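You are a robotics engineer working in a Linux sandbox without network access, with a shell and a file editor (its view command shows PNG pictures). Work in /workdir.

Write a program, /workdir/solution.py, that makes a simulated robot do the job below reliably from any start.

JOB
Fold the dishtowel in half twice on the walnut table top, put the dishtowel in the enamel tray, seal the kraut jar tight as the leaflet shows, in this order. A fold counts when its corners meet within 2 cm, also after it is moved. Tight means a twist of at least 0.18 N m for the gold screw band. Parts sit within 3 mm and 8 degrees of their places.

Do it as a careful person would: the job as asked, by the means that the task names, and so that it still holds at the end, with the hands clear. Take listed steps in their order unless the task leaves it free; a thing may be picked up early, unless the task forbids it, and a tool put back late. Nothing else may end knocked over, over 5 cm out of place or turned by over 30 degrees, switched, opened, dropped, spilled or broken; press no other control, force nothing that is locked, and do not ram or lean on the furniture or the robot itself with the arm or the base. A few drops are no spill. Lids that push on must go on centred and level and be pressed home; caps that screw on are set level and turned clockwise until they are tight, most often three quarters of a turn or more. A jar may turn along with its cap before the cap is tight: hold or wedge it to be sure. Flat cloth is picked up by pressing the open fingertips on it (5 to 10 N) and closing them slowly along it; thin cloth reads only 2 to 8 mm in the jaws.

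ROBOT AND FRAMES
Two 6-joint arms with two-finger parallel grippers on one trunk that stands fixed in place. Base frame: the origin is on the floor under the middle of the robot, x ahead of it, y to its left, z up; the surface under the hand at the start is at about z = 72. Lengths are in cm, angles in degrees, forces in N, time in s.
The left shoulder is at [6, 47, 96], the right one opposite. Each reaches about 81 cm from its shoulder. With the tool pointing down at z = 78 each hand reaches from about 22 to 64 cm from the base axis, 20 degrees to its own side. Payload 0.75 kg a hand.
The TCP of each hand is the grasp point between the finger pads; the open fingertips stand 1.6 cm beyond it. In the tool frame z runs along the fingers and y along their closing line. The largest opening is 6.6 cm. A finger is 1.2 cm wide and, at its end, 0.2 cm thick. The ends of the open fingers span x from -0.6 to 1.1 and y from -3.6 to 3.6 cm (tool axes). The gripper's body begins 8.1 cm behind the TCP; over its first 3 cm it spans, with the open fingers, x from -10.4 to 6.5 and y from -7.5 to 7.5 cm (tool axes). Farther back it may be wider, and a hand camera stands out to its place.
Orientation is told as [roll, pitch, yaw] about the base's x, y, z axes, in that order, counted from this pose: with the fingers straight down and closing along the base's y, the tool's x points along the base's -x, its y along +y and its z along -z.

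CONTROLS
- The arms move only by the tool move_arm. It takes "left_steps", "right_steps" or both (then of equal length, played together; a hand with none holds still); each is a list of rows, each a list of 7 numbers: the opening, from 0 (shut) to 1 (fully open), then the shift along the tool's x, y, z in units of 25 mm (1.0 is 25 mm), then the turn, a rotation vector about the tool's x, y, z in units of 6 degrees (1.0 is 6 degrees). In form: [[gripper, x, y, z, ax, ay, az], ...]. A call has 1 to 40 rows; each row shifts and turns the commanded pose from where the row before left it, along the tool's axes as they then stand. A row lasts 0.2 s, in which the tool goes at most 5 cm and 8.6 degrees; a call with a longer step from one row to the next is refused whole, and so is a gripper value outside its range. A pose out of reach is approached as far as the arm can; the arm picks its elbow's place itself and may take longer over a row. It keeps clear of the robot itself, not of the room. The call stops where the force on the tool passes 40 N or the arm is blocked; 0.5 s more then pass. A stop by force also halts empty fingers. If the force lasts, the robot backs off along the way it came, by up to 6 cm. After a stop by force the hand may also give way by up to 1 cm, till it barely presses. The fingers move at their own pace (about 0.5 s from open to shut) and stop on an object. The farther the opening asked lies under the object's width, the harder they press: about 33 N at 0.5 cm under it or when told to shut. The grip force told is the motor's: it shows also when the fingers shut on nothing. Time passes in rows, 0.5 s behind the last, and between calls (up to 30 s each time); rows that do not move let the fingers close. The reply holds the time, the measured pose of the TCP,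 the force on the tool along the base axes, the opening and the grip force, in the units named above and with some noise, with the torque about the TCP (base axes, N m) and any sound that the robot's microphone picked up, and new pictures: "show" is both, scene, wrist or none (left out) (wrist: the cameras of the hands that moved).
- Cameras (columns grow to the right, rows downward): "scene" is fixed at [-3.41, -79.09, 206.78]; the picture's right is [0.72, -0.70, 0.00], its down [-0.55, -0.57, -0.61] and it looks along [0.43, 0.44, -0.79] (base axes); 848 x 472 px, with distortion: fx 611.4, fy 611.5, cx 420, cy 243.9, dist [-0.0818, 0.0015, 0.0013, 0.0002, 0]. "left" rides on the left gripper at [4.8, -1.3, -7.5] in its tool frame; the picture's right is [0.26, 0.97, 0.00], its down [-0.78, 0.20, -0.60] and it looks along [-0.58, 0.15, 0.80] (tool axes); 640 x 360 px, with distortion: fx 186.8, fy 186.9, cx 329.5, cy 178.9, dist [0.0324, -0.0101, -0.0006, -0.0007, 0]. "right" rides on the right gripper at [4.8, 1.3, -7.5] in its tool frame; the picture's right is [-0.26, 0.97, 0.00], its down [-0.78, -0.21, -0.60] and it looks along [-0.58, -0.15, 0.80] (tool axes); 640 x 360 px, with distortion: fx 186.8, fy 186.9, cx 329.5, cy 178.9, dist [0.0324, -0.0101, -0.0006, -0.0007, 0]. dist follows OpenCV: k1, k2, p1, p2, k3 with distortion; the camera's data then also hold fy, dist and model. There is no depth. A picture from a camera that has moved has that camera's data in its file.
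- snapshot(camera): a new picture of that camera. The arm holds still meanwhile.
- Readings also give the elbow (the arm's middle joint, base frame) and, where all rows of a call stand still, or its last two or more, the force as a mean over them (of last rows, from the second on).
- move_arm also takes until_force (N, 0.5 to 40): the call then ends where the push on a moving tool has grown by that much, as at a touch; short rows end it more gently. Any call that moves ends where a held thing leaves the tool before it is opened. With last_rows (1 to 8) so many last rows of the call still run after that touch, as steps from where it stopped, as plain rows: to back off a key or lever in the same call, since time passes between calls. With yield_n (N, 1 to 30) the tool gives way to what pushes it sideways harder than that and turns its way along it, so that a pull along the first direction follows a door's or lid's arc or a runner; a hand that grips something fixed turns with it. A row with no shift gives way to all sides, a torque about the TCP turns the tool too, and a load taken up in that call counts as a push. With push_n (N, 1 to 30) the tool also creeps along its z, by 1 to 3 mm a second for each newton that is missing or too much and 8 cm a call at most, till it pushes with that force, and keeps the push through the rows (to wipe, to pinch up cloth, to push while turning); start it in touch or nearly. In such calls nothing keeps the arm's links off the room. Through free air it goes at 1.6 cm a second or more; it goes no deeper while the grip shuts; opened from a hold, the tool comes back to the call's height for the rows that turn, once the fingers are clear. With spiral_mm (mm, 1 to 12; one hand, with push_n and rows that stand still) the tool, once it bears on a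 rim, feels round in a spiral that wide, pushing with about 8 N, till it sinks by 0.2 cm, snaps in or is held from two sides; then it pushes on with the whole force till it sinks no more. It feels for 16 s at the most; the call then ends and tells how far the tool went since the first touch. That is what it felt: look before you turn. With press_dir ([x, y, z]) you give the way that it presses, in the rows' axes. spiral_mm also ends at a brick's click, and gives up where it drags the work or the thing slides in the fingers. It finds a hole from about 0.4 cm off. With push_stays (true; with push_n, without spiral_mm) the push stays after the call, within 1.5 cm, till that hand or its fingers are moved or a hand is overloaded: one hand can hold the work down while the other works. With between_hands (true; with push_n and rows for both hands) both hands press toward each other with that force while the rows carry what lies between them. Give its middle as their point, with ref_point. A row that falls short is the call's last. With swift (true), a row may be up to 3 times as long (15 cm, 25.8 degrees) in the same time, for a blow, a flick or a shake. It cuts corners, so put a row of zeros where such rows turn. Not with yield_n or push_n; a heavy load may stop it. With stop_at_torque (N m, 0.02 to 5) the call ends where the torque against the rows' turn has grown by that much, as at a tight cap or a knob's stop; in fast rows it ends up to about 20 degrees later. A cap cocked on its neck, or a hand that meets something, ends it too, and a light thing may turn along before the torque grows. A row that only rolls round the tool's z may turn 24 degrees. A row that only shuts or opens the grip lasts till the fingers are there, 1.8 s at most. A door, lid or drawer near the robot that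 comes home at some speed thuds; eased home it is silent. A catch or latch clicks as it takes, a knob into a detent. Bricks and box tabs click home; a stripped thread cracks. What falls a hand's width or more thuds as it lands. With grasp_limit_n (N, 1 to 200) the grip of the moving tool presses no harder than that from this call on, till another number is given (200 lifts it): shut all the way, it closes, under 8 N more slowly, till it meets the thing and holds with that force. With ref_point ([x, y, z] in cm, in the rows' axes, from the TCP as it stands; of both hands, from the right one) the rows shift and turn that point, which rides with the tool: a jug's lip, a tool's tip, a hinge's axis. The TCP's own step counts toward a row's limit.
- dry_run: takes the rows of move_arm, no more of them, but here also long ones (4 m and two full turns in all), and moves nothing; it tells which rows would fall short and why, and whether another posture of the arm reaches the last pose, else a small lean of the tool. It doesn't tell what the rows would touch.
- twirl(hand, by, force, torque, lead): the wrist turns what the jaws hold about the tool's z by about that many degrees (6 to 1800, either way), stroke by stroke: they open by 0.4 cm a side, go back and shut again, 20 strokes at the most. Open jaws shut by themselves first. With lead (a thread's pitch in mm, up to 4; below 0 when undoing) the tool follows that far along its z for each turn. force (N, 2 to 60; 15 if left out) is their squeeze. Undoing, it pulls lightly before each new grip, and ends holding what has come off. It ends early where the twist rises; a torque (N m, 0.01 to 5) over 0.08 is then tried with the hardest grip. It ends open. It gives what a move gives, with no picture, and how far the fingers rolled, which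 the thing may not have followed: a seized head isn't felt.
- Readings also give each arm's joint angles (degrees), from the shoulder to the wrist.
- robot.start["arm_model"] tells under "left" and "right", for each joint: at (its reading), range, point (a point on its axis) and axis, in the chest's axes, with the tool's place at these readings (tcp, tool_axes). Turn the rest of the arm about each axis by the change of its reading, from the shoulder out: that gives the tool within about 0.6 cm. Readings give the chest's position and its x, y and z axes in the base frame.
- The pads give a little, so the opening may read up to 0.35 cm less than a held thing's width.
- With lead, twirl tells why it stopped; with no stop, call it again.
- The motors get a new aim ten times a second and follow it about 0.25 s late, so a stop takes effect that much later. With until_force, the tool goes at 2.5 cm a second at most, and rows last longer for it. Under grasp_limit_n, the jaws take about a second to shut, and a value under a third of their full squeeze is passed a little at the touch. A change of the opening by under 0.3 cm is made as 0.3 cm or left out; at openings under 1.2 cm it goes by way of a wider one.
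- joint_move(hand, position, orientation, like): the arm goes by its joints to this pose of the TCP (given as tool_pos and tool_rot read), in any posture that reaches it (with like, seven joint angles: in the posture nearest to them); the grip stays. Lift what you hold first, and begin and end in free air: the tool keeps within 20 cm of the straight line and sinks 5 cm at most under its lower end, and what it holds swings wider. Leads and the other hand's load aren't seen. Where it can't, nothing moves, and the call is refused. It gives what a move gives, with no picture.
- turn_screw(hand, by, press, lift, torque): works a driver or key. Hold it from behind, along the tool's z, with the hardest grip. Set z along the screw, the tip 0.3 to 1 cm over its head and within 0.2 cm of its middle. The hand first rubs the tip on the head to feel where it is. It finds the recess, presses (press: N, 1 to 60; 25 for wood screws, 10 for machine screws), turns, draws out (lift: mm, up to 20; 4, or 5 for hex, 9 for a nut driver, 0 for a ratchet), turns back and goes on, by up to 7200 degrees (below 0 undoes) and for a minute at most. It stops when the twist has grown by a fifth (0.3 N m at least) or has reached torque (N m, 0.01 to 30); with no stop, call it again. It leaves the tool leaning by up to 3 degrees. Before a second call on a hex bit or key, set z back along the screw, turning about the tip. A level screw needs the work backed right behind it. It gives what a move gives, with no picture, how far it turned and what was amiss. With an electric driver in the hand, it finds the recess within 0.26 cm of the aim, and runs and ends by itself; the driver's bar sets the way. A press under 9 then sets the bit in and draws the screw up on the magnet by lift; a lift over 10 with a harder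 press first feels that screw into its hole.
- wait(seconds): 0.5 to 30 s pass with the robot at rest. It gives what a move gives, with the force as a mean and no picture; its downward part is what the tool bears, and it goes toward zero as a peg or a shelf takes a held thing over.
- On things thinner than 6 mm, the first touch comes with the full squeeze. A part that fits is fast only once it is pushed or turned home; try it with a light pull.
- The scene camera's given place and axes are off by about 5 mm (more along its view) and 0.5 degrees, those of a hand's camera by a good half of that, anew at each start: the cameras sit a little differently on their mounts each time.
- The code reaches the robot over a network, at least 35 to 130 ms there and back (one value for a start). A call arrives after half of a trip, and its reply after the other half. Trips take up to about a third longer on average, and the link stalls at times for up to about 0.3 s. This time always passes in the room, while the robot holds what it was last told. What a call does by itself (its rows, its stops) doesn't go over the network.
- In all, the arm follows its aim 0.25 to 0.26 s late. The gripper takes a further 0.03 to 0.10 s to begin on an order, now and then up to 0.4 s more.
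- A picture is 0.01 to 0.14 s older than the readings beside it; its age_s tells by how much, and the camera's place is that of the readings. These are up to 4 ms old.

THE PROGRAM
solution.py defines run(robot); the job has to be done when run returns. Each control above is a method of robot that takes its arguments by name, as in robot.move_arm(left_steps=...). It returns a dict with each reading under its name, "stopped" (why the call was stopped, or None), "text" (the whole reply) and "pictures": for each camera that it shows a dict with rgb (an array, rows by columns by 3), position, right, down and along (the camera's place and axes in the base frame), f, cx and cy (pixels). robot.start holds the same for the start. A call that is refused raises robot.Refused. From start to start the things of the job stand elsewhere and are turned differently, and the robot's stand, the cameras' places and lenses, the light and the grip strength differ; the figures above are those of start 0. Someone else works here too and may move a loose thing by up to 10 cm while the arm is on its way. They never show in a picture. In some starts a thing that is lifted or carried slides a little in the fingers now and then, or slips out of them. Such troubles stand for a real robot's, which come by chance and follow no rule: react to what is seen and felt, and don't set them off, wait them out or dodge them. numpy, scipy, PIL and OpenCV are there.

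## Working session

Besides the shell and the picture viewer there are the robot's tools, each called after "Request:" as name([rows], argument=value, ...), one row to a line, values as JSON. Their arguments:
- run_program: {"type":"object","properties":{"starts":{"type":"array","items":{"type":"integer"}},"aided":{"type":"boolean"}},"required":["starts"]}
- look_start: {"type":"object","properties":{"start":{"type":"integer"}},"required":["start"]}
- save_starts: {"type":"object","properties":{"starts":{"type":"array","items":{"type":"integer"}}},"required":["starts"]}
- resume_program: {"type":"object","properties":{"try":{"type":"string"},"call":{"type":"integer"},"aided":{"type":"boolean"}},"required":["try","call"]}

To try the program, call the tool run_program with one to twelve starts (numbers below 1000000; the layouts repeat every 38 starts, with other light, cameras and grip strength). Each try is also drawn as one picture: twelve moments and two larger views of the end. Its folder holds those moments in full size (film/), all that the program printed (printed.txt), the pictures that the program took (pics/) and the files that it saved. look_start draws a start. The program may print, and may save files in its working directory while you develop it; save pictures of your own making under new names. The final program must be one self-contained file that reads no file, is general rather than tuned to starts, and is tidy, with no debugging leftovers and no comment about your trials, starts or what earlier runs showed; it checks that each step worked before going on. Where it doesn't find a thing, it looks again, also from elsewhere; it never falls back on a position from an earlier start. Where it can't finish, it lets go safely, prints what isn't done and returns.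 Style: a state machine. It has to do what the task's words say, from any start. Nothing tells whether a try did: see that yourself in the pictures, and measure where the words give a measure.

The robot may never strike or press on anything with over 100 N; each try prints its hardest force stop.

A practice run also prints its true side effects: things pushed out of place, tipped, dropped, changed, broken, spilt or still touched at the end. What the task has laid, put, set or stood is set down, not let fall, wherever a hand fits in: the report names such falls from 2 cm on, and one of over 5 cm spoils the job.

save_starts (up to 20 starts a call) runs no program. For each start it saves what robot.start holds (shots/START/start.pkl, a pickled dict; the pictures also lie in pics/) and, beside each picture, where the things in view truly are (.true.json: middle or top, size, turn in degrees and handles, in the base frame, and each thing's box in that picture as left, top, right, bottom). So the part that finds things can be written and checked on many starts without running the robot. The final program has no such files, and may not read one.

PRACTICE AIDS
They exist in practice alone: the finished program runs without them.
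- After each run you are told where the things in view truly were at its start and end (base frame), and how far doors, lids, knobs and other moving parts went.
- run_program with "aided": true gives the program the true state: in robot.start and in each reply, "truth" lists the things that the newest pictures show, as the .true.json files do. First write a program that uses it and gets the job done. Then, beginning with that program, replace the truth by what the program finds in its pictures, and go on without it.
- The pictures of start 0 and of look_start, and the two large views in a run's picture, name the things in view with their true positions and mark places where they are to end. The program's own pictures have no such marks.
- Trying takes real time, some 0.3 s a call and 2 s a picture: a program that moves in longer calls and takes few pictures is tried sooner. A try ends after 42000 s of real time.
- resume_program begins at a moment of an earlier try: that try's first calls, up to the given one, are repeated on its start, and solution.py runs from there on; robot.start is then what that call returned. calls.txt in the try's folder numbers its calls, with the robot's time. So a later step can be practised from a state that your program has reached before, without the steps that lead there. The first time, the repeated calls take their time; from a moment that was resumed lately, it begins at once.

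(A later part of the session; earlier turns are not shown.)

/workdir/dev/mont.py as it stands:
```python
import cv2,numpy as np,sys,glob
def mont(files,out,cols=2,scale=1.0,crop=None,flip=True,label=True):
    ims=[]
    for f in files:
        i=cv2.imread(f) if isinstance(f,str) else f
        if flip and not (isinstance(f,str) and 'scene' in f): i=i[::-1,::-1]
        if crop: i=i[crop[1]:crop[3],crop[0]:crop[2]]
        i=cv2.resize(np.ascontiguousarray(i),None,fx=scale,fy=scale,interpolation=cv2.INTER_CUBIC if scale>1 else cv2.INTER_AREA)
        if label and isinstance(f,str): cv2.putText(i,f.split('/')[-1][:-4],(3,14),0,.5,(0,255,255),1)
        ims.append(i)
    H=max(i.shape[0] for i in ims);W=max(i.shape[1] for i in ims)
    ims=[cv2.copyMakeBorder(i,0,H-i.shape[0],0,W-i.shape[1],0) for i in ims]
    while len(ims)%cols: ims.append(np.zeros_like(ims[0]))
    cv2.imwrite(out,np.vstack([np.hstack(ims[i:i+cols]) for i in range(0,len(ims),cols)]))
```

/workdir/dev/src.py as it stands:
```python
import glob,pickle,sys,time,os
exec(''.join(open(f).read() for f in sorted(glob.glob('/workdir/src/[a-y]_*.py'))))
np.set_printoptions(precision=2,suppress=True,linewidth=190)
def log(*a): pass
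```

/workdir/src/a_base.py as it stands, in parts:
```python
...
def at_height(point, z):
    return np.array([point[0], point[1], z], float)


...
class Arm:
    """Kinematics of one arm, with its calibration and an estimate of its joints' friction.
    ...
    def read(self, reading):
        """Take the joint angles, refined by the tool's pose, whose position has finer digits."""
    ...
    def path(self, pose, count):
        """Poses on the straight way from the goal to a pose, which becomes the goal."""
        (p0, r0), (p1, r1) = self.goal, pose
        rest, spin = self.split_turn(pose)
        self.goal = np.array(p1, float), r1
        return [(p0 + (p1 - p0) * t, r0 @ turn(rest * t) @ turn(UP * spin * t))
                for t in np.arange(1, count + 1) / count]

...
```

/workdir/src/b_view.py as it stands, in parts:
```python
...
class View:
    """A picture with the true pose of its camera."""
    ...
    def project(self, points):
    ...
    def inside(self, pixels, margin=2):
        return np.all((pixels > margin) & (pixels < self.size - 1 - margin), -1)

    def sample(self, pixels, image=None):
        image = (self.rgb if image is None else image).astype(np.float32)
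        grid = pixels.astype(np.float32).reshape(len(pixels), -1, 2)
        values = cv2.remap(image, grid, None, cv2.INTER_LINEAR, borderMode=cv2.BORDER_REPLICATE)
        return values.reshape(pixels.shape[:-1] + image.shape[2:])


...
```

Request:
run_program(starts=[0,1,2,7,9,11,15,18,20,22,29,34], aided=true)

```text
start 0: the program ran to its end; ended at 89 s after 32 calls; force stops 0; side effects: none; picture: runs/020_start0/film.png
truly, at the start (base frame, cm): dishtowel middle [50.9, -5.1, 72.1], its own corners [[35.7, 15.8, 72.1], [35.7, -24.4, 72.1], [65.5, -25.4, 72.1], [65.4, 14.9, 72.1]], 100% lying open; walnut table top top [64.0, -3.0, 72.0], turned -90.0 degrees; enamel tray top [62.4, -41.7, 72.4], turned -114.0 degrees; kraut jar middle [67.7, 20.4, 77.7], turned 87.0 degrees; stoneware pickle weight middle [48.4, 36.5, 73.0], turned -60.0 degrees; orange jar gasket middle [68.4, 36.6, 74.4], turned -96.0 degrees; white airlock lid middle [50.7, 22.9, 73.0], turned -70.0 degrees; black rubber bung middle [50.1, 29.0, 72.9], turned 98.0 degrees; clear airlock chamber middle [40.1, 34.4, 74.5], turned 155.0 degrees; green airlock bell middle [57.9, 23.4, 73.5], turned -62.0 degrees; gold screw band middle [53.5, 51.2, 72.9], turned 62.0 degrees; red airlock cap middle [41.9, 31.6, 72.8], turned -80.0 degrees
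truly, at the end (base frame, cm): dishtowel middle [50.8, -5.4, 72.1], its own corners [[35.8, 15.8, 72.1], [35.7, -24.4, 72.1], [65.5, -25.4, 72.1], [60.9, 7.2, 74.5]], 99% lying open; walnut table top top [64.0, -3.0, 72.0], turned -90.0 degrees; enamel tray top [62.4, -41.7, 72.4], turned -114.0 degrees; kraut jar middle [64.9, 9.3, 77.7], turned 87.0 degrees; stoneware pickle weight middle [48.4, 36.5, 73.0], turned -60.0 degrees; orange jar gasket middle [68.4, 36.6, 74.4], turned -96.0 degrees; white airlock lid middle [50.7, 22.9, 73.0], turned -70.0 degrees; black rubber bung middle [50.1, 29.0, 72.9], turned 98.0 degrees; clear airlock chamber middle [40.1, 34.4, 74.5], turned 155.0 degrees; green airlock bell middle [57.9, 23.4, 73.5], turned -62.0 degrees; gold screw band middle [53.5, 51.2, 72.9], turned 62.0 degrees; red airlock cap middle [41.9, 31.6, 72.8], turned -80.0 degrees; kraut jar leaflet middle [85.0, 5.3, 85.3], turned -86.0 degrees; airlock parts board middle [62.5, 37.3, 73.5], turned -96.0 degrees; enamel tray middle [62.4, -41.7, 73.2], turned -114.0 degrees

start 1: the program ran to its end; ended at 31 s after 14 calls; force stops 0; side effects: none; picture: runs/020_start1/film.png
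truly, at the start (base frame, cm): dishtowel middle [50.9, -5.1, 72.1], its own corners [[35.7, 15.8, 72.1], [35.7, -24.4, 72.1], [65.5, -25.4, 72.1], [65.4, 14.9, 72.1]], 100% lying open; walnut table top top [64.0, -3.0, 72.0], turned -90.0 degrees; enamel tray top [59.1, -40.7, 72.4], turned -93.0 degrees; kraut jar middle [65.4, 22.3, 77.7], turned 76.0 degrees; stoneware pickle weight middle [49.2, 18.4, 73.0], turned -146.0 degrees; orange jar gasket middle [73.1, 33.7, 74.4], turned -105.0 degrees; white airlock lid middle [41.8, 34.9, 73.0], turned 100.0 degrees; black rubber bung middle [59.5, 29.5, 72.9], turned -139.0 degrees; clear airlock chamber middle [34.9, 13.8, 73.7], turned -112.0 degrees; green airlock bell middle [53.3, 38.0, 73.5], turned -29.0 degrees; gold screw band middle [36.8, 20.1, 72.9], turned -94.0 degrees; red airlock cap middle [34.3, 30.8, 72.8], turned -14.0 degrees; airlock parts board middle [67.3, 35.2, 73.5], turned -105.0 degrees
truly, at the end (base frame, cm): dishtowel middle [50.9, -5.1, 72.1], its own corners [[35.7, 15.8, 72.1], [35.7, -24.4, 72.1], [65.5, -25.4, 72.1], [65.4, 14.9, 72.1]], 100% lying open; walnut table top top [64.0, -3.0, 72.0], turned -90.0 degrees; enamel tray top [59.1, -40.7, 72.4], turned -93.0 degrees; kraut jar middle [65.4, 22.3, 77.7], turned 76.0 degrees; stoneware pickle weight middle [49.2, 18.4, 73.0], turned -146.0 degrees; orange jar gasket middle [73.1, 33.7, 74.4], turned -105.0 degrees; white airlock lid middle [41.8, 34.9, 73.0], turned 100.0 degrees; black rubber bung middle [59.5, 29.5, 72.9], turned -139.0 degrees; clear airlock chamber middle [34.9, 13.8, 73.7], turned -112.0 degrees; green airlock bell middle [53.3, 38.0, 73.5], turned -29.0 degrees; gold screw band middle [36.8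, 20.1, 72.9], turned -94.0 degrees; red airlock cap middle [34.3, 30.8, 72.8], turned -14.0 degrees; enamel tray middle [59.1, -40.7, 73.2], turned -93.0 degrees; airlock parts board middle [67.3, 35.2, 73.5], turned -105.0 degrees

start 2: the program ran to its end; ended at 91 s after 32 calls; force stops 0; side effects: none; picture: runs/020_start2/film.png
truly, at the start (base frame, cm): dishtowel middle [43.9, -9.4, 72.1], its own corners [[29.8, 12.3, 72.1], [27.8, -27.9, 72.1], [57.4, -30.4, 72.1], [59.4, 9.8, 72.1]], 100% lying open; walnut table top top [59.0, -8.0, 72.0], turned -90.0 degrees; enamel tray top [50.6, -46.4, 72.4], turned -73.0 degrees; kraut jar middle [61.9, 19.6, 77.7], turned -152.0 degrees; stoneware pickle weight middle [36.6, 20.6, 73.0], turned -141.0 degrees; orange jar gasket middle [62.1, 35.1, 74.4], turned -114.0 degrees; white airlock lid middle [34.6, 28.0, 73.0], turned 180.0 degrees; black rubber bung middle [44.6, 16.0, 72.9], turned -178.0 degrees; clear airlock chamber middle [61.9, 41.9, 74.5], turned 108.0 degrees; green airlock bell middle [39.9, 37.5, 73.5], turned 55.0 degrees; gold screw band middle [45.7, 24.5, 72.9], turned -113.0 degrees; red airlock cap middle [29.9, 17.8, 72.8], turned -28.0 degrees; airlock parts board middle [56.7, 37.5, 73.5], turned -114.0 degrees
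truly, at the end (base frame, cm): dishtowel middle [43.9, -9.4, 72.1], its own corners [[29.8, 12.3, 72.1], [27.8, -27.9, 72.1], [57.4, -30.4, 72.1], [57.3, 7.1, 73.2]], 100% lying open; walnut table top top [59.0, -8.0, 72.0], turned -90.0 degrees; enamel tray top [50.6, -46.4, 72.4], turned -73.0 degrees; kraut jar middle [60.2, 9.9, 77.7], turned -149.0 degrees; stoneware pickle weight middle [36.6, 20.6, 73.0], turned -141.0 degrees; orange jar gasket middle [62.1, 35.1, 74.4], turned -114.0 degrees; white airlock lid middle [34.6, 28.0, 73.0], turned 180.0 degrees; black rubber bung middle [44.6, 16.0, 72.9], turned -178.0 degrees; clear airlock chamber middle [61.9, 41.9, 74.5], turned 108.0 degrees; green airlock bell middle [39.9, 37.5, 73.5], turned 55.0 degrees; gold screw band middle [45.7, 24.5, 72.9], turned -113.0 degrees; red airlock cap middle [29.9, 17.8, 72.8], turned -28.0 degrees; kraut jar leaflet middle [81.4, 5.7, 85.3], turned -93.0 degrees; airlock parts board middle [56.7, 37.5, 73.5], turned -114.0 degrees

start 7: the program ran to its end; ended at 31 s after 14 calls; force stops 0; side effects: none; picture: runs/020_start7/film.png
truly, at the start (base frame, cm): dishtowel middle [43.4, 0.2, 72.1], its own corners [[28.6, 21.4, 72.1], [27.9, -18.8, 72.1], [57.6, -20.4, 72.1], [58.2, 19.9, 72.1]], 100% lying open; walnut table top top [59.0, 2.0, 72.0], turned -90.0 degrees; enamel tray top [50.2, -39.2, 72.4], turned -117.0 degrees; kraut jar middle [49.4, 30.0, 77.7], turned -2.0 degrees; stoneware pickle weight middle [69.2, 40.2, 73.0], turned -7.0 degrees; orange jar gasket middle [56.4, 45.1, 74.4], turned -78.0 degrees; white airlock lid middle [38.8, 27.2, 73.0], turned -108.0 degrees; black rubber bung middle [53.3, 35.7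, 73.1], turned 38.0 degrees; clear airlock chamber middle [31.0, 42.7, 74.5], turned 58.0 degrees; green airlock bell middle [27.3, 33.3, 73.5], turned 139.0 degrees; gold screw band middle [28.1, 26.1, 72.9], turned -152.0 degrees; red airlock cap middle [67.7, 29.9, 72.8], turned 64.0 degrees; airlock parts board middle [50.5, 43.9, 73.5], turned -78.0 degrees; enamel tray middle [50.2, -39.2, 73.2], turned -117.0 degrees
truly, at the end (base frame, cm): dishtowel middle [43.4, 0.2, 72.1], its own corners [[28.6, 21.4, 72.1], [27.9, -18.8, 72.1], [57.6, -20.4, 72.1], [58.2, 19.9, 72.1]], 100% lying open; walnut table top top [59.0, 2.0, 72.0], turned -90.0 degrees; enamel tray top [50.2, -39.2, 72.4], turned -117.0 degrees; kraut jar middle [49.4, 30.0, 77.7], turned -2.0 degrees; stoneware pickle weight middle [69.2, 40.2, 73.0], turned -7.0 degrees; orange jar gasket middle [56.4, 45.1, 74.4], turned -78.0 degrees; white airlock lid middle [38.8, 27.2, 73.0], turned -108.0 degrees; black rubber bung middle [53.3, 35.7, 73.1], turned 38.0 degrees; clear airlock chamber middle [31.0, 42.7, 74.5], turned 58.0 degrees; green airlock bell middle [27.3, 33.3, 73.5], turned 139.0 degrees; gold screw band middle [28.1, 26.1, 72.9], turned -152.0 degrees; red airlock cap middle [67.7, 29.9, 72.8], turned 64.0 degrees; enamel tray middle [50.2, -39.2, 73.2], turned -117.0 degrees; airlock parts board middle [50.5, 43.9, 73.5], turned -78.0 degrees

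start 9: the program ran to its end; ended at 93 s after 32 calls; force stops 0; side effects: kraut glass is still touched; picture: runs/020_start9/film.png
truly, at the start (base frame, cm): dishtowel middle [45.9, -0.1, 72.1], its own corners [[30.7, 20.8, 72.1], [30.7, -19.4, 72.1], [60.5, -20.4, 72.1], [60.4, 19.9, 72.1]], 100% lying open; walnut table top top [59.0, 2.0, 72.0], turned -90.0 degrees; enamel tray top [53.8, -38.8, 72.4], turned -70.0 degrees; kraut jar middle [59.4, 25.6, 77.7], turned -103.0 degrees; stoneware pickle weight middle [53.5, 55.0, 73.0], turned -55.0 degrees; orange jar gasket middle [56.8, 43.1, 74.4], turned -89.0 degrees; white airlock lid middle [68.7, 42.4, 73.0], turned -16.0 degrees; black rubber bung middle [36.9, 18.0, 73.1], turned 137.0 degrees; clear airlock chamber middle [40.0, 31.8, 74.5], turned -79.0 degrees; green airlock bell middle [33.8, 31.8, 73.5], turned 50.0 degrees; gold screw band middle [35.6, 49.8, 72.9], turned -10.0 degrees; red airlock cap middle [48.3, 28.4, 72.8], turned 48.0 degrees; airlock parts board middle [50.8, 43.0, 73.5], turned -89.0 degrees
truly, at the end (base frame, cm): dishtowel middle [45.8, -0.6, 72.2], its own corners [[31.3, 20.9, 72.1], [30.7, -19.4, 72.1], [60.5, -20.4, 72.1], [56.9, 9.8, 72.7]], 95% lying open; walnut table top top [59.0, 2.0, 72.0], turned -90.0 degrees; enamel tray top [53.8, -38.8, 72.4], turned -70.0 degrees; kraut jar middle [56.4, 14.2, 77.7], turned -101.0 degrees; stoneware pickle weight middle [53.5, 55.0, 73.0], turned -55.0 degrees; orange jar gasket middle [56.8, 43.1, 74.4], turned -89.0 degrees; white airlock lid middle [68.7, 42.4, 73.0], turned -16.0 degrees; black rubber bung middle [37.4, 17.8, 73.1], turned 135.0 degrees; clear airlock chamber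 middle [40.0, 31.8, 74.5], turned -79.0 degrees; green airlock bell middle [33.8, 31.8, 73.5], turned 50.0 degrees; gold screw band middle [35.6, 49.8, 72.9], turned -10.0 degrees; red airlock cap middle [48.3, 28.4, 72.8], turned 48.0 degrees; kraut jar leaflet middle [77.5, 9.4, 85.3], turned -95.0 degrees; airlock parts board middle [50.8, 43.0, 73.5], turned -89.0 degrees; enamel tray middle [53.8, -38.8, 73.2], turned -70.0 degrees

start 11: the program ran to its end; ended at 30 s after 14 calls; force stops 0; side effects: none; picture: runs/020_start11/film.png
truly, at the start (base frame, cm): dishtowel middle [40.9, -5.1, 72.1], its own corners [[25.7, 15.8, 72.1], [25.7, -24.4, 72.1], [55.5, -25.4, 72.1], [55.4, 14.9, 72.1]], 100% lying open; walnut table top top [54.0, -3.0, 72.0], turned -90.0 degrees; enamel tray top [53.4, -42.0, 72.4], turned -64.0 degrees; kraut jar middle [50.2, 23.0, 77.7], turned -82.0 degrees; stoneware pickle weight middle [34.5, 34.6, 73.0], turned -134.0 degrees; orange jar gasket middle [59.2, 39.2, 74.4], turned -124.0 degrees; white airlock lid middle [30.5, 24.7, 73.0], turned 24.0 degrees; black rubber bung middle [32.7, 16.5, 72.9], turned 171.0 degrees; clear airlock chamber middle [44.3, 17.7, 73.6], turned 1.0 degrees; green airlock bell middle [60.6, 24.2, 73.5], turned -45.0 degrees; gold screw band middle [36.4, 43.7, 72.9], turned 162.0 degrees; red airlock cap middle [37.3, 21.2, 72.8], turned 2.0 degrees; kraut jar leaflet middle [74.2, -0.6, 85.3], turned -94.0 degrees; airlock parts board middle [54.3, 42.5, 73.5], turned -124.0 degrees
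truly, at the end (base frame, cm): dishtowel middle [40.9, -5.1, 72.1], its own corners [[25.7, 15.8, 72.1], [25.7, -24.4, 72.1], [55.5, -25.4, 72.1], [55.4, 14.9, 72.1]], 100% lying open; enamel tray top [53.4, -42.0, 72.4], turned -64.0 degrees; kraut jar middle [50.2, 23.0, 77.7], turned -82.0 degrees; stoneware pickle weight middle [34.5, 34.6, 73.0], turned -134.0 degrees; orange jar gasket middle [59.2, 39.2, 74.4], turned -124.0 degrees; white airlock lid middle [30.5, 24.7, 73.0], turned 24.0 degrees; black rubber bung middle [32.7, 16.5, 72.9], turned 171.0 degrees; clear airlock chamber middle [44.3, 17.7, 73.6], turned 1.0 degrees; green airlock bell middle [60.6, 24.2, 73.5], turned -45.0 degrees; gold screw band middle [36.4, 43.7, 72.9], turned 162.0 degrees; red airlock cap middle [37.3, 21.2, 72.8], turned 2.0 degrees; enamel tray middle [53.4, -42.0, 73.2], turned -64.0 degrees; airlock parts board middle [54.3, 42.5, 73.5], turned -124.0 degrees

start 15: the program ran to its end; ended at 30 s after 14 calls; force stops 0; side effects: none; picture: runs/020_start15/film.png
truly, at the start (base frame, cm): dishtowel middle [50.9, -10.1, 72.1], its own corners [[35.7, 10.8, 72.1], [35.7, -29.4, 72.1], [65.5, -30.4, 72.1], [65.4, 9.9, 72.1]], 100% lying open; walnut table top top [64.0, -8.0, 72.0], turned -90.0 degrees; kraut jar middle [58.4, 14.9, 77.7], turned -96.0 degrees; stoneware pickle weight middle [68.4, 18.2, 73.0], turned -1.0 degrees; orange jar gasket middle [65.5, 30.7, 74.4], turned -113.0 degrees; white airlock lid middle [47.4, 13.7, 73.0], turned -90.0 degrees; black rubber bung middle [42.7, 19.4, 72.9], turned -32.0 degrees; clear airlock chamber middle [44.6, 40.5, 74.5], turned -42.0 degrees; green airlock bell middle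 [42.4, 41.9, 73.5], turned -42.0 degrees; gold screw band middle [33.1, 17.5, 72.9], turned -79.0 degrees; red airlock cap middle [40.1, 28.9, 72.8], turned -58.0 degrees
truly, at the end (base frame, cm): dishtowel middle [50.9, -10.1, 72.1], its own corners [[35.7, 10.8, 72.1], [35.7, -29.4, 72.1], [65.5, -30.4, 72.1], [65.4, 9.9, 72.1]], 100% lying open; walnut table top top [64.0, -8.0, 72.0], turned -90.0 degrees; enamel tray top [50.7, -44.6, 72.4], turned -82.0 degrees; kraut jar middle [58.4, 14.9, 77.7], turned -96.0 degrees; stoneware pickle weight middle [68.4, 18.2, 73.0], turned -1.0 degrees; orange jar gasket middle [65.5, 30.7, 74.4], turned -113.0 degrees; white airlock lid middle [47.4, 13.7, 73.0], turned -90.0 degrees; black rubber bung middle [42.7, 19.4, 72.9], turned -32.0 degrees; clear airlock chamber middle [44.6, 40.5, 74.5], turned -42.0 degrees; green airlock bell middle [42.4, 41.9, 73.5], turned -42.0 degrees; gold screw band middle [33.1, 17.5, 72.9], turned -79.0 degrees; red airlock cap middle [40.1, 28.9, 72.8], turned -58.0 degrees; enamel tray middle [50.7, -44.6, 73.2], turned -82.0 degrees; airlock parts board middle [59.9, 33.1, 73.5], turned -113.0 degrees

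start 18: the program ran to its end; ended at 95 s after 32 calls; force stops 0; side effects: none; picture: runs/020_start18/film.png
truly, at the start (base frame, cm): dishtowel middle [53.0, 4.2, 72.1], its own corners [[38.5, 25.6, 72.1], [37.2, -14.6, 72.1], [66.8, -16.6, 72.1], [68.1, 23.6, 72.1]], 100% lying open; walnut table top top [64.0, 7.0, 72.0], turned -90.0 degrees; enamel tray top [60.7, -35.1, 72.4], turned -111.0 degrees; kraut jar middle [60.4, 36.0, 77.7], turned -84.0 degrees; stoneware pickle weight middle [65.4, 59.3, 73.0], turned 169.0 degrees; orange jar gasket middle [59.8, 46.7, 74.4], turned -94.0 degrees; white airlock lid middle [50.4, 36.5, 73.0], turned -78.0 degrees; black rubber bung middle [31.6, 41.8, 72.9], turned 166.0 degrees; clear airlock chamber middle [53.1, 46.2, 75.5], turned 167.0 degrees; green airlock bell middle [38.3, 46.1, 73.5], turned 124.0 degrees; gold screw band middle [38.6, 36.2, 72.9], turned -81.0 degrees; red airlock cap middle [72.5, 31.8, 72.8], turned 66.0 degrees; airlock parts board middle [53.8, 47.0, 73.5], turned -94.0 degrees
truly, at the end (base frame, cm): dishtowel middle [53.0, 4.1, 72.1], its own corners [[38.9, 25.6, 72.1], [37.2, -14.6, 72.1], [66.8, -16.6, 72.1], [66.9, 23.5, 72.1]], 100% lying open; enamel tray top [60.7, -35.1, 72.4], turned -111.0 degrees; kraut jar middle [58.8, 24.4, 77.7], turned -87.0 degrees; stoneware pickle weight middle [65.4, 59.3, 73.0], turned 169.0 degrees; orange jar gasket middle [59.8, 46.7, 74.4], turned -94.0 degrees; white airlock lid middle [50.4, 36.5, 73.0], turned -78.0 degrees; black rubber bung middle [31.6, 41.8, 72.9], turned 166.0 degrees; clear airlock chamber middle [53.1, 46.2, 75.5], turned 167.0 degrees; green airlock bell middle [38.3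, 46.1, 73.5], turned 124.0 degrees; gold screw band middle [38.6, 36.2, 72.9], turned -81.0 degrees; red airlock cap middle [72.5, 31.8, 72.8], turned 66.0 degrees; kraut jar leaflet middle [79.5, 4.5, 85.3], turned -90.0 degrees; airlock parts board middle [53.8, 47.0, 73.5], turned -94.0 degrees

start 20: the program ran to its end; ended at 32 s after 14 calls; force stops 0; side effects: none; picture: runs/020_start20/film.png
truly, at the start (base frame, cm): dishtowel middle [45.9, 4.9, 72.1], its own corners [[30.7, 25.8, 72.1], [30.7, -14.4, 72.1], [60.5, -15.4, 72.1], [60.4, 24.9, 72.1]], 100% lying open; walnut table top top [59.0, 7.0, 72.0], turned -90.0 degrees; enamel tray top [45.9, -32.4, 72.4], turned -106.0 degrees; kraut jar middle [59.3, 31.0, 77.7], turned -170.0 degrees; stoneware pickle weight middle [44.7, 38.5, 73.0], turned 80.0 degrees; orange jar gasket middle [56.5, 52.2, 74.4], turned -81.0 degrees; white airlock lid middle [45.5, 30.6, 73.0], turned -162.0 degrees; black rubber bung middle [66.3, 49.0, 72.9], turned -157.0 degrees; clear airlock chamber middle [47.7, 53.7, 75.5], turned -105.0 degrees; green airlock bell middle [52.8, 42.5, 73.5], turned -118.0 degrees; gold screw band middle [32.0, 38.6, 72.9], turned -81.0 degrees; red airlock cap middle [34.1, 49.6, 72.8], turned 153.0 degrees; airlock parts board middle [50.6, 51.3, 73.5], turned -81.0 degrees; enamel tray middle [45.9, -32.4, 73.2], turned -106.0 degrees
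truly, at the end (base frame, cm): dishtowel middle [45.9, 4.9, 72.1], its own corners [[30.7, 25.8, 72.1], [30.7, -14.4, 72.1], [60.5, -15.4, 72.1], [60.4, 24.9, 72.1]], 100% lying open; walnut table top top [59.0, 7.0, 72.0], turned -90.0 degrees; enamel tray top [45.9, -32.4, 72.4], turned -106.0 degrees; kraut jar middle [59.3, 31.0, 77.7], turned -170.0 degrees; stoneware pickle weight middle [44.7, 38.5, 73.0], turned 80.0 degrees; orange jar gasket middle [56.5, 52.2, 74.4], turned -81.0 degrees; white airlock lid middle [45.5, 30.6, 73.0], turned -162.0 degrees; black rubber bung middle [66.3, 49.0, 72.9], turned -157.0 degrees; clear airlock chamber middle [47.7, 53.7, 75.5], turned -105.0 degrees; green airlock bell middle [52.8, 42.5, 73.5], turned -118.0 degrees; gold screw band middle [32.0, 38.6, 72.9], turned -81.0 degrees; red airlock cap middle [34.1, 49.6, 72.8], turned 153.0 degrees; enamel tray middle [45.9, -32.4, 73.2], turned -106.0 degrees; airlock parts board middle [50.6, 51.3, 73.5], turned -81.0 degrees; kraut jar leaflet middle [75.5, 20.9, 85.3], turned -90.0 degrees

start 22: the program ran to its end; ended at 90 s after 32 calls; force stops 0; side effects: none; picture: runs/020_start22/film.png
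truly, at the start (base frame, cm): dishtowel middle [50.9, -5.1, 72.1], its own corners [[35.7, 15.8, 72.1], [35.7, -24.4, 72.1], [65.5, -25.4, 72.1], [65.4, 14.9, 72.1]], 100% lying open; walnut table top top [64.0, -3.0, 72.0], turned -90.0 degrees; enamel tray top [46.2, -42.4, 72.4], turned -101.0 degrees; kraut jar middle [64.8, 25.5, 77.7], turned -114.0 degrees; stoneware pickle weight middle [37.8, 32.0, 73.0], turned 9.0 degrees; orange jar gasket middle [70.1, 41.5, 74.4], turned -77.0 degrees; white airlock lid middle [52.1, 25.2, 73.0], turned -49.0 degrees; black rubber bung middle [44.1, 13.1, 73.1], turned -113.0 degrees; clear airlock chamber middle [44.1, 34.2, 74.5], turned -176.0 degrees; green airlock bell middle [40.2, 40.7, 73.5], turned -90.0 degrees; gold screw band middle [40.0, 24.2, 72.9], turned 128.0 degrees; red airlock cap middle [47.3, 34.3, 72.8], turned 60.0 degrees
truly, at the end (base frame, cm): dishtowel middle [50.9, -5.1, 72.1], its own corners [[35.7, 15.8, 72.1], [35.7, -24.4, 72.1], [65.5, -25.4, 72.1], [65.2, 14.8, 72.0]], 100% lying open; walnut table top top [64.0, -3.0, 72.0], turned -90.0 degrees; kraut jar middle [62.8, 14.5, 77.8], turned -116.0 degrees; stoneware pickle weight middle [37.8, 32.0, 73.0], turned 9.0 degrees; orange jar gasket middle [70.1, 41.5, 74.4], turned -77.0 degrees; white airlock lid middle [52.1, 25.2, 73.0], turned -49.0 degrees; clear airlock chamber middle [44.1, 34.2, 74.5], turned -176.0 degrees; green airlock bell middle [40.2, 40.7, 73.5], turned -90.0 degrees; gold screw band middle [40.0, 24.2, 72.9], turned 128.0 degrees; red airlock cap middle [47.3, 34.3, 72.8], turned 60.0 degrees; kraut jar leaflet middle [84.6, 4.1, 85.3], turned -86.0 degrees; airlock parts board middle [64.3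, 40.1, 73.5], turned -77.0 degrees

start 29: the program ran to its end; ended at 32 s after 14 calls; force stops 0; side effects: none; picture: runs/020_start29/film.png
truly, at the start (base frame, cm): dishtowel middle [40.9, 4.9, 72.1], its own corners [[25.7, 25.8, 72.1], [25.7, -14.4, 72.1], [55.5, -15.4, 72.1], [55.4, 24.9, 72.1]], 100% lying open; walnut table top top [54.0, 7.0, 72.0], turned -90.0 degrees; kraut jar middle [56.9, 34.5, 77.7], turned 20.0 degrees; stoneware pickle weight middle [63.4, 44.2, 73.0], turned 110.0 degrees; orange jar gasket middle [48.1, 48.1, 74.4], turned -91.0 degrees; white airlock lid middle [39.0, 30.7, 73.0], turned 98.0 degrees; black rubber bung middle [42.0, 22.1, 73.1], turned -69.0 degrees; clear airlock chamber middle [34.3, 18.1, 73.7], turned -156.0 degrees; green airlock bell middle [63.5, 53.3, 73.5], turned -157.0 degrees; gold screw band middle [27.0, 51.9, 72.9], turned -2.0 degrees; red airlock cap middle [56.0, 47.1, 72.8], turned -118.0 degrees; airlock parts board middle [42.1, 48.2, 73.5], turned -91.0 degrees; enamel tray middle [51.0, -31.3, 73.2], turned -100.0 degrees; kraut jar leaflet middle [75.4, 7.9, 85.3], turned -93.0 degrees
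truly, at the end (base frame, cm): dishtowel middle [40.9, 4.9, 72.1], its own corners [[25.7, 25.8, 72.1], [25.7, -14.4, 72.1], [55.5, -15.4, 72.1], [55.4, 24.9, 72.1]], 100% lying open; enamel tray top [51.0, -31.3, 72.4], turned -100.0 degrees; kraut jar middle [56.9, 34.5, 77.7], turned 20.0 degrees; stoneware pickle weight middle [63.4, 44.2, 73.0], turned 110.0 degrees; orange jar gasket middle [48.1, 48.1, 74.4], turned -91.0 degrees; white airlock lid middle [39.0, 30.7, 73.0], turned 98.0 degrees; black rubber bung middle [42.0, 22.1, 73.1], turned -69.0 degrees; clear airlock chamber middle [34.3, 18.1, 73.7], turned -156.0 degrees; green airlock bell middle [63.5, 53.3, 73.5], turned -157.0 degrees; gold screw band middle [27.0, 51.9, 72.9], turned -2.0 degrees; red airlock cap middle [56.0, 47.1, 72.8], turned -118.0 degrees; enamel tray middle [51.0, -31.3, 73.2], turned -100.0 degrees; airlock parts board middle [42.1, 48.2, 73.5], turned -91.0 degrees

start 34: the program ran to its end; ended at 90 s after 32 calls; force stops 0; side effects: none; picture: runs/020_start34/film.png
truly, at the start (base frame, cm): dishtowel middle [50.9, -10.1, 72.1], its own corners [[35.7, 10.8, 72.1], [35.7, -29.4, 72.1], [65.5, -30.4, 72.1], [65.4, 9.9, 72.1]], 100% lying open; walnut table top top [64.0, -8.0, 72.0], turned -90.0 degrees; kraut jar middle [60.4, 23.2, 77.7], turned 87.0 degrees; stoneware pickle weight middle [34.8, 27.7, 73.0], turned 140.0 degrees; orange jar gasket middle [61.5, 33.0, 74.4], turned -90.0 degrees; white airlock lid middle [50.0, 20.1, 73.0], turned -66.0 degrees; black rubber bung middle [44.9, 33.4, 72.9], turned -97.0 degrees; clear airlock chamber middle [69.0, 23.2, 74.5], turned -45.0 degrees; green airlock bell middle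 [40.3, 41.3, 73.5], turned -173.0 degrees; gold screw band middle [40.6, 16.0, 72.9], turned -125.0 degrees; red airlock cap middle [69.6, 40.4, 72.8], turned -175.0 degrees; airlock parts board middle [55.5, 33.0, 73.5], turned -90.0 degrees
truly, at the end (base frame, cm): dishtowel middle [50.9, -10.1, 72.1], its own corners [[35.7, 10.8, 72.1], [35.7, -29.4, 72.1], [65.5, -30.4, 72.1], [65.0, 9.8, 72.1]], 100% lying open; enamel tray top [59.4, -49.9, 72.4], turned -105.0 degrees; kraut jar middle [57.3, 12.3, 77.7], turned 87.0 degrees; stoneware pickle weight middle [34.8, 27.7, 73.0], turned 140.0 degrees; orange jar gasket middle [61.5, 33.0, 74.4], turned -90.0 degrees; white airlock lid middle [50.0, 20.1, 73.0], turned -66.0 degrees; black rubber bung middle [44.9, 33.4, 72.9], turned -97.0 degrees; clear airlock chamber middle [69.0, 23.2, 74.5], turned -45.0 degrees; green airlock bell middle [40.3, 41.3, 73.5], turned -173.0 degrees; gold screw band middle [40.6, 16.0, 72.9], turned -125.0 degrees; red airlock cap middle [69.6, 40.4, 72.8], turned -175.0 degrees; airlock parts board middle [55.5, 33.0, 73.5], turned -90.0 degrees; kraut jar leaflet middle [81.2, -12.0, 85.3], turned -96.0 degrees
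```

```bash
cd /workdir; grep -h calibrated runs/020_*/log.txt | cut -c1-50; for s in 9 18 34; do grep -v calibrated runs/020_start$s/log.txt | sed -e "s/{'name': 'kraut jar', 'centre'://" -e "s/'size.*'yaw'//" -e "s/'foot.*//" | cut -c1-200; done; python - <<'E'
import sys; sys.path.insert(0,'dev')
from mont import mont
import glob
fs=[sorted(glob.glob(f'runs/020_start{s}/pics/*right.png'))[-1] for s in (9,18,34)]+sorted(glob.glob(f'runs/020_start18/pics/*left.png'))[-9:-6]
mont(fs,'v/a.png',cols=2,scale=1.2)
E
```

```text
[14 t30] calibrated 4438 0.6250563316809373 168.18
[14 t31] calibrated 4053 0.6925734024179621 174.40
[14 t30] calibrated 3849 0.6528968563263186 175.69
[14 t30] calibrated 4144 0.6443050193050193 161.31
[14 t32] calibrated 4274 0.5966307908282639 163.02
[14 t31] calibrated 3530 0.6393767705382436 189.11
[14 t32] calibrated 4187 0.6880821590637688 163.59
[14 t31] calibrated 4120 0.6191747572815534 164.59
[14 t32] calibrated 3867 0.6627876907163176 164.47
[14 t30] calibrated 4702 0.635899617184177 158.948
[14 t31] calibrated 4548 0.6525945470536499 164.45
[14 t31] calibrated 5232 0.6070336391437309 165.11
[15 t31] tilt 0
[23 t75] w 5.0 [59.53 25.5  83.32] [ 2.64 -0.7   6.52]
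[24 t76] 0.5 0 [ 0.11 -0.09  0.72] [-7.15  2.51  8.35]  [59.4, 25.5, 77.7], : -102.0, 'tilt': 0, 
[25 t78] 0.5 3 [ 0.12 -0.1   0.72] [-14.69   5.87   3.04]  [59.4, 25.5, 77.8], : -102.0, 'tilt': 0, 
[26 t79] 0.5 6 [ 0.13 -0.13  0.72] [-11.22   4.22   0.42]  [59.4, 25.5, 77.8], : -101.0, 'tilt': 0, 
[27 t80] 1 6 [-0.01 -0.03  0.71] [ 32.67 -12.85  -8.31]  [59.3, 25.6, 77.8], : -101.0, 'tilt': 0, 
[28 t84] [-0.94  0.54  0.78] [-2.22  1.67 -2.77]  [56.4, 14.2, 77.8], : -102.0, 'tilt': 0, 
[29 t85] [-0.86  0.57  0.71] [ 3.44 -2.98 17.02]  [56.5, 14.2, 77.7], : -101.0, 'tilt': 0, 
[31 t88]    SHORT left hand  row 1 (row 1: joint 2 at its end (1 is at the shoulder); short by 1.4 cm and 1.0 degrees)
[31 t88]  [56.4, 14.2, 77.7], : -101.0, 'tilt': 0, 
[15 t32] tilt 0
[23 t76] w 5.02 [60.66 36.05 83.65] [-5.42  1.43  8.01]
[24 t78] 0.5 0 [0.26 0.04 1.05] [-20.83   4.87  10.9 ]  [60.6, 36.1, 77.8], : -86.0, 'tilt': 0, 
[25 t79] 0.5 3 [0.29 0.05 1.04] [ 8.02 -0.63 11.83]  [60.6, 36.1, 77.8], : -87.0, 'tilt': 0, 
[26 t80] 0.5 6 [ 0.38 -0.    1.08] [15.55 -2.43  2.13]  [60.7, 36.1, 77.8], : -87.0, 'tilt': 0, 
[27 t82] 1 6 [ 0.15 -0.05  1.08] [20.99 -3.7  -9.68]  [60.5, 36.0, 77.8], : -87.0, 'tilt': 0, 
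[28 t85] [0.47 0.37 1.06] [-24.4   12.    -2.11]  [58.8, 24.4, 77.8], : -87.0, 'tilt': 0, 
[29 t87] [0.5  0.33 1.01] [ 8.7  -1.4  23.61]  [58.8, 24.4, 77.8], : -87.0, 'tilt': 0, 
[31 t91]  [58.8, 24.4, 77.7], : -87.0, 'tilt': 0, 
[32 t95]    SHORT right hand row 17 (row 17: the arm can't take that pose from this posture; short by 2.1 cm and 4.0 degrees)
[15 t30] tilt 5
[23 t73] w 5.08 [60.71 23.41 83.64] [0.49 2.16 7.32]
[24 t74] 0.5 0 [0.32 0.21 1.04] [-19.53  11.5   10.19]  [60.4, 23.1, 77.8], : 87.0, 'tilt': 0, 
[25 t76] 0.5 3 [0.32 0.21 1.04] [ 9.48 -0.47 12.51]  [60.4, 23.1, 77.8], : 87.0, 'tilt': 0, 
[26 t77] 0.5 6 [0.32 0.21 1.04] [6.98 0.47 7.89]  [60.4, 23.0, 77.8], : 87.0, 'tilt': 0, 
[27 t79] 1 6 [ 0.19 -0.18  1.03] [1.89 0.06 1.51]  [60.3, 22.6, 77.8], : 86.0, 'tilt': 0, 
[28 t82] [-0.62  1.85  1.12] [18.38 -5.59  6.99]  [57.4, 12.8, 77.8], : 86.0, 'tilt': 1, 
[29 t83] [-0.62  1.6   1.09] [-12.21  14.51  16.05]  [57.4, 12.5, 77.8], : 87.0, 'tilt': 1, 
[31 t86]  [57.3, 12.3, 77.7], : 87.0, 'tilt': 0, 
```

View /workdir/v/a.png

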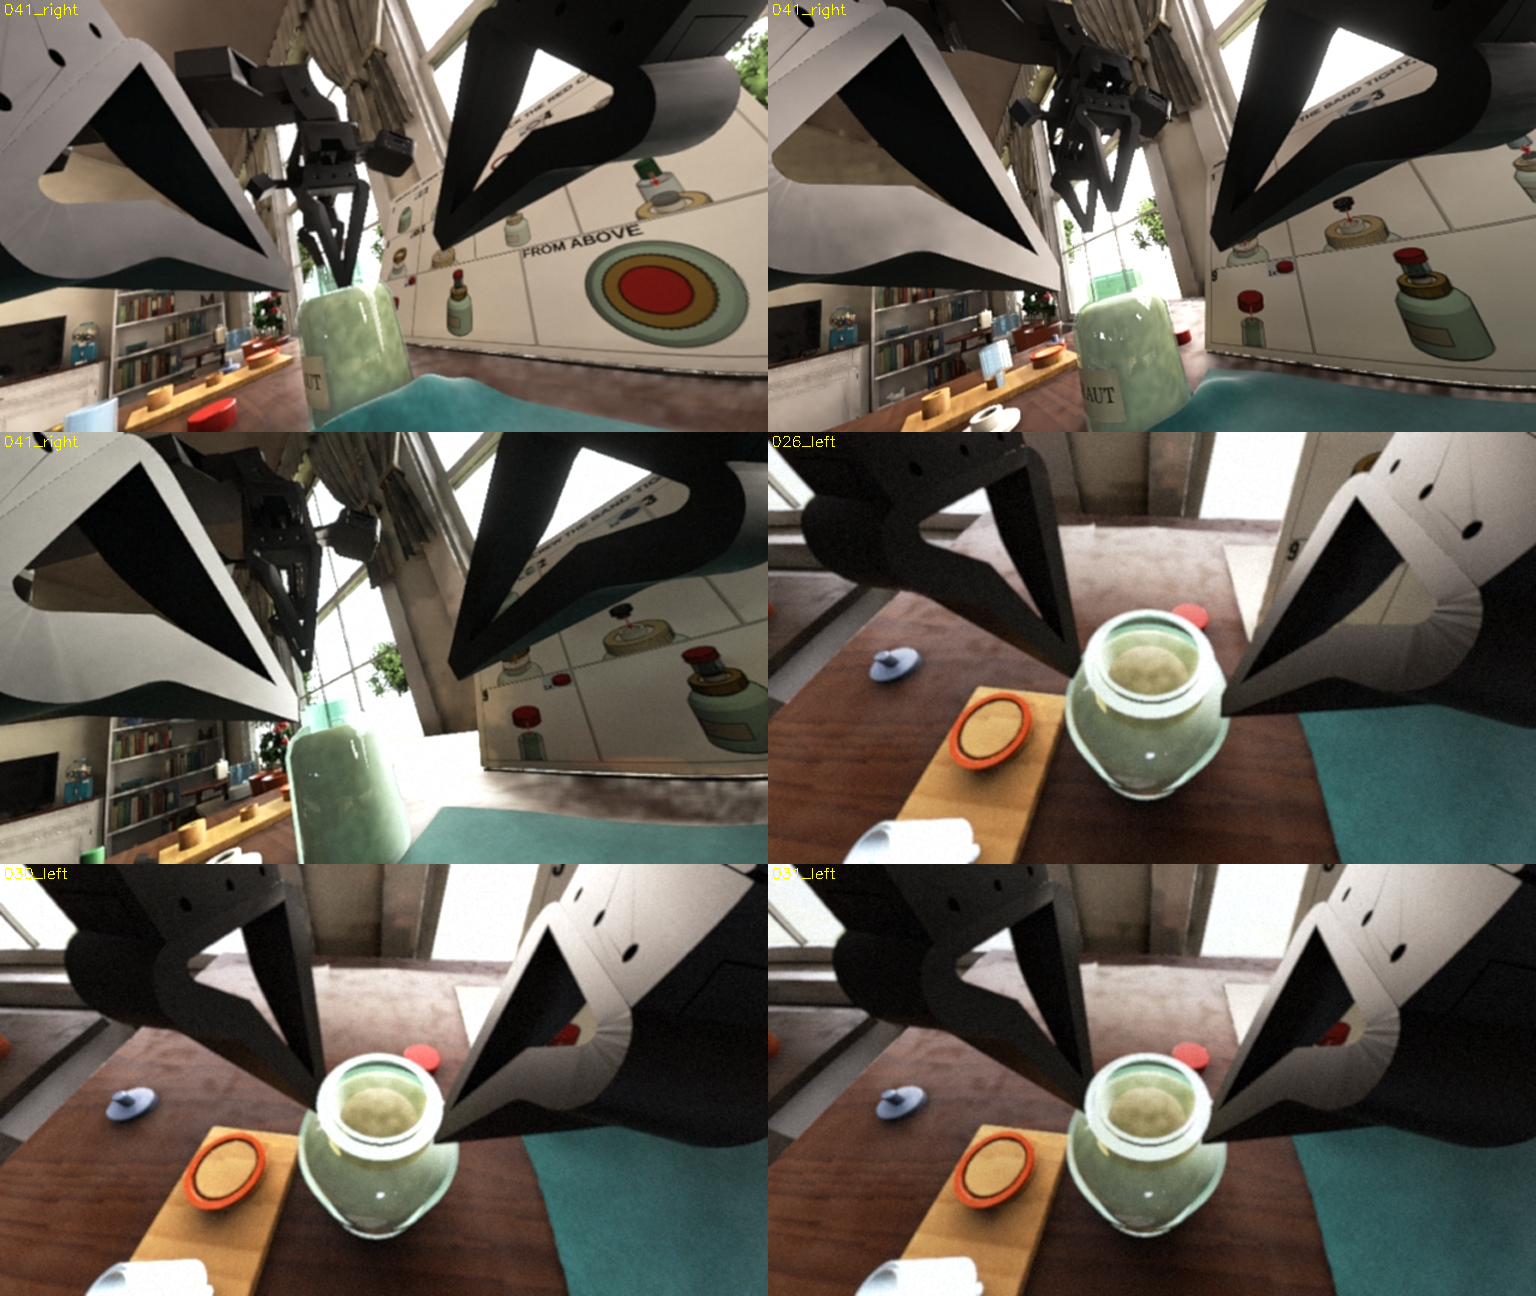

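```bash
cd /workdir && cat > dev/data.py <<'E'
exec(open('/workdir/dev/src.py').read())
NAMES=dict(weight='stoneware pickle weight',gasket='orange jar gasket',lid='white airlock lid',band='gold screw band',bung='black rubber bung',chamber='clear airlock chamber',bell='green airlock bell',cap='red airlock cap',jar='kraut jar',board='airlock parts board',tray='enamel tray',towel='dishtowel',leaflet='kraut jar leaflet',table='walnut table top')
SURVEYS={s:f'/workdir/runs/020_start{s}' for s in(0,1,2,7,9,11,15,18,20,22,29,34)}; SURVEYS.update({s:f'/workdir/runs/013_start{s}' for s in(3,4,5,6,8,10,13,14)})
def load(d,upto=None,cal=None):
    L=pickle.load(open(d+'/log.pkl','rb')); s=int(d.split('start')[-1].split('_')[0]); arms=[Arm(n,L[0][2]) for n in('left','right')]
    f=d+'/cal.pkl' if os.path.exists(d+'/cal.pkl') else f'/workdir/dev/cal/{s}.pkl'
    for a,c in zip(arms,pickle.load(open(f,'rb'))): a.offsets,a.sag,a.mount=c
    views=[];T={}
    for i,e in enumerate(L[:upto]):
        r=e[2]
        for t in r.get('truth') or []: T[t['name']]=t
        if 'left_tool_pos' in r:
            for a in arms: a.read(r)
        for a in arms:
            if a.name in (r.get('pictures') or {}): v=View(r['pictures'][a.name],a); v.call=i; v.T={k:T[n] for k,n in NAMES.items() if n in T}; views.append(v)
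    return arms,views,{k:T[n] for k,n in NAMES.items() if n in T}
E
cat > dev/col.py <<'E'
exec(open('/workdir/dev/data.py').read())
PT=dict(weight=(1.2,.75),gasket=(2.34,.4),lid=(1.9,.9),band=(2.3,1.9),bung=(.75,1.9),chamber=(.9,3.),bell=(.3,3.),cap=(.8,1.6),jar=(2.5,5.))
rows=[];out=[]
for s,d in sorted(SURVEYS.items()):
    arms,views,T=load(d,15); vs=[v for v in views[2:] if v.arm.name=='left']; row=[];tiles=[]
    th=np.linspace(0,6.28,12,endpoint=False); ring=np.c_[np.cos(th),np.sin(th),0*th]
    items=[(k,at_height(T[k]['centre'],T[k]['foot_top_z'][0]+z)+ring*r) for k,(r,z) in PT.items()]+[('towel',np.array(T['towel']['centre'])+ring*8),('board',at_height(T['board']['centre'],73)+ring*3),('wood',np.array([42,T['table']['top'][1]+52,72])+ring*4)]
    for k,P in items:
        c=[np.median(v.sample(v.project(P)),0) for v in vs if v.inside(v.project(P)).all() and v.project(P)[:,1].max()<215]
        c=np.array(c); m=np.median(c,0); row.append('%3d,%3d,%3d'%tuple(m)); tiles.append(cv2.resize(c[np.argsort(c.sum(1))][None].astype(np.uint8),(110,28),interpolation=cv2.INTER_NEAREST))
    print('%2d'%s,' '.join(row)); out.append(np.hstack(tiles))
print([k for k,_ in items]); cv2.imwrite('v/a.png',np.vstack(out)[...,::-1])
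E
python dev/col.py
```

```text
 0 188,201,222 209,141,125 235,237,236 251,242,194  49, 48, 48 209,227,244 109,162,129 229, 88, 84 114,125,102  79,121,128 211,178,135 106, 79, 70
 1 126,145,173 210,155,111 252,254,253 160,147, 78  83, 70, 64 205,231,240 139,203,153 228, 77, 68  99,116, 96  83,128,130 220,195,149 121, 88, 73
 2 166,182,210 220,171,126 253,253,253 248,241,188  58, 54, 54 101,124,146 121,202,137 254, 81, 68  94,103, 88  92,145,147 243,222,191 161,143,130
numpy/_core/fromnumeric.py:3860: RuntimeWarning: Mean of empty slice.
  return _methods._mean(a, axis=axis, dtype=dtype,
numpy/_core/_methods.py:144: RuntimeWarning: invalid value encountered in scalar divide
  ret = ret.dtype.type(ret / rcount)
Traceback (most recent call last):
  File "/workdir/dev/col.py", line 10, in <module>
    c=np.array(c); m=np.median(c,0); row.append('%3d,%3d,%3d'%tuple(m)); tiles.append(cv2.resize(c[np.argsort(c.sum(1))][None].astype(np.uint8),(110,28),interpolation=cv2.INTER_NEAREST))
                                                              ~~~~~^^^
TypeError: 'numpy.float64' object is not iterable
```

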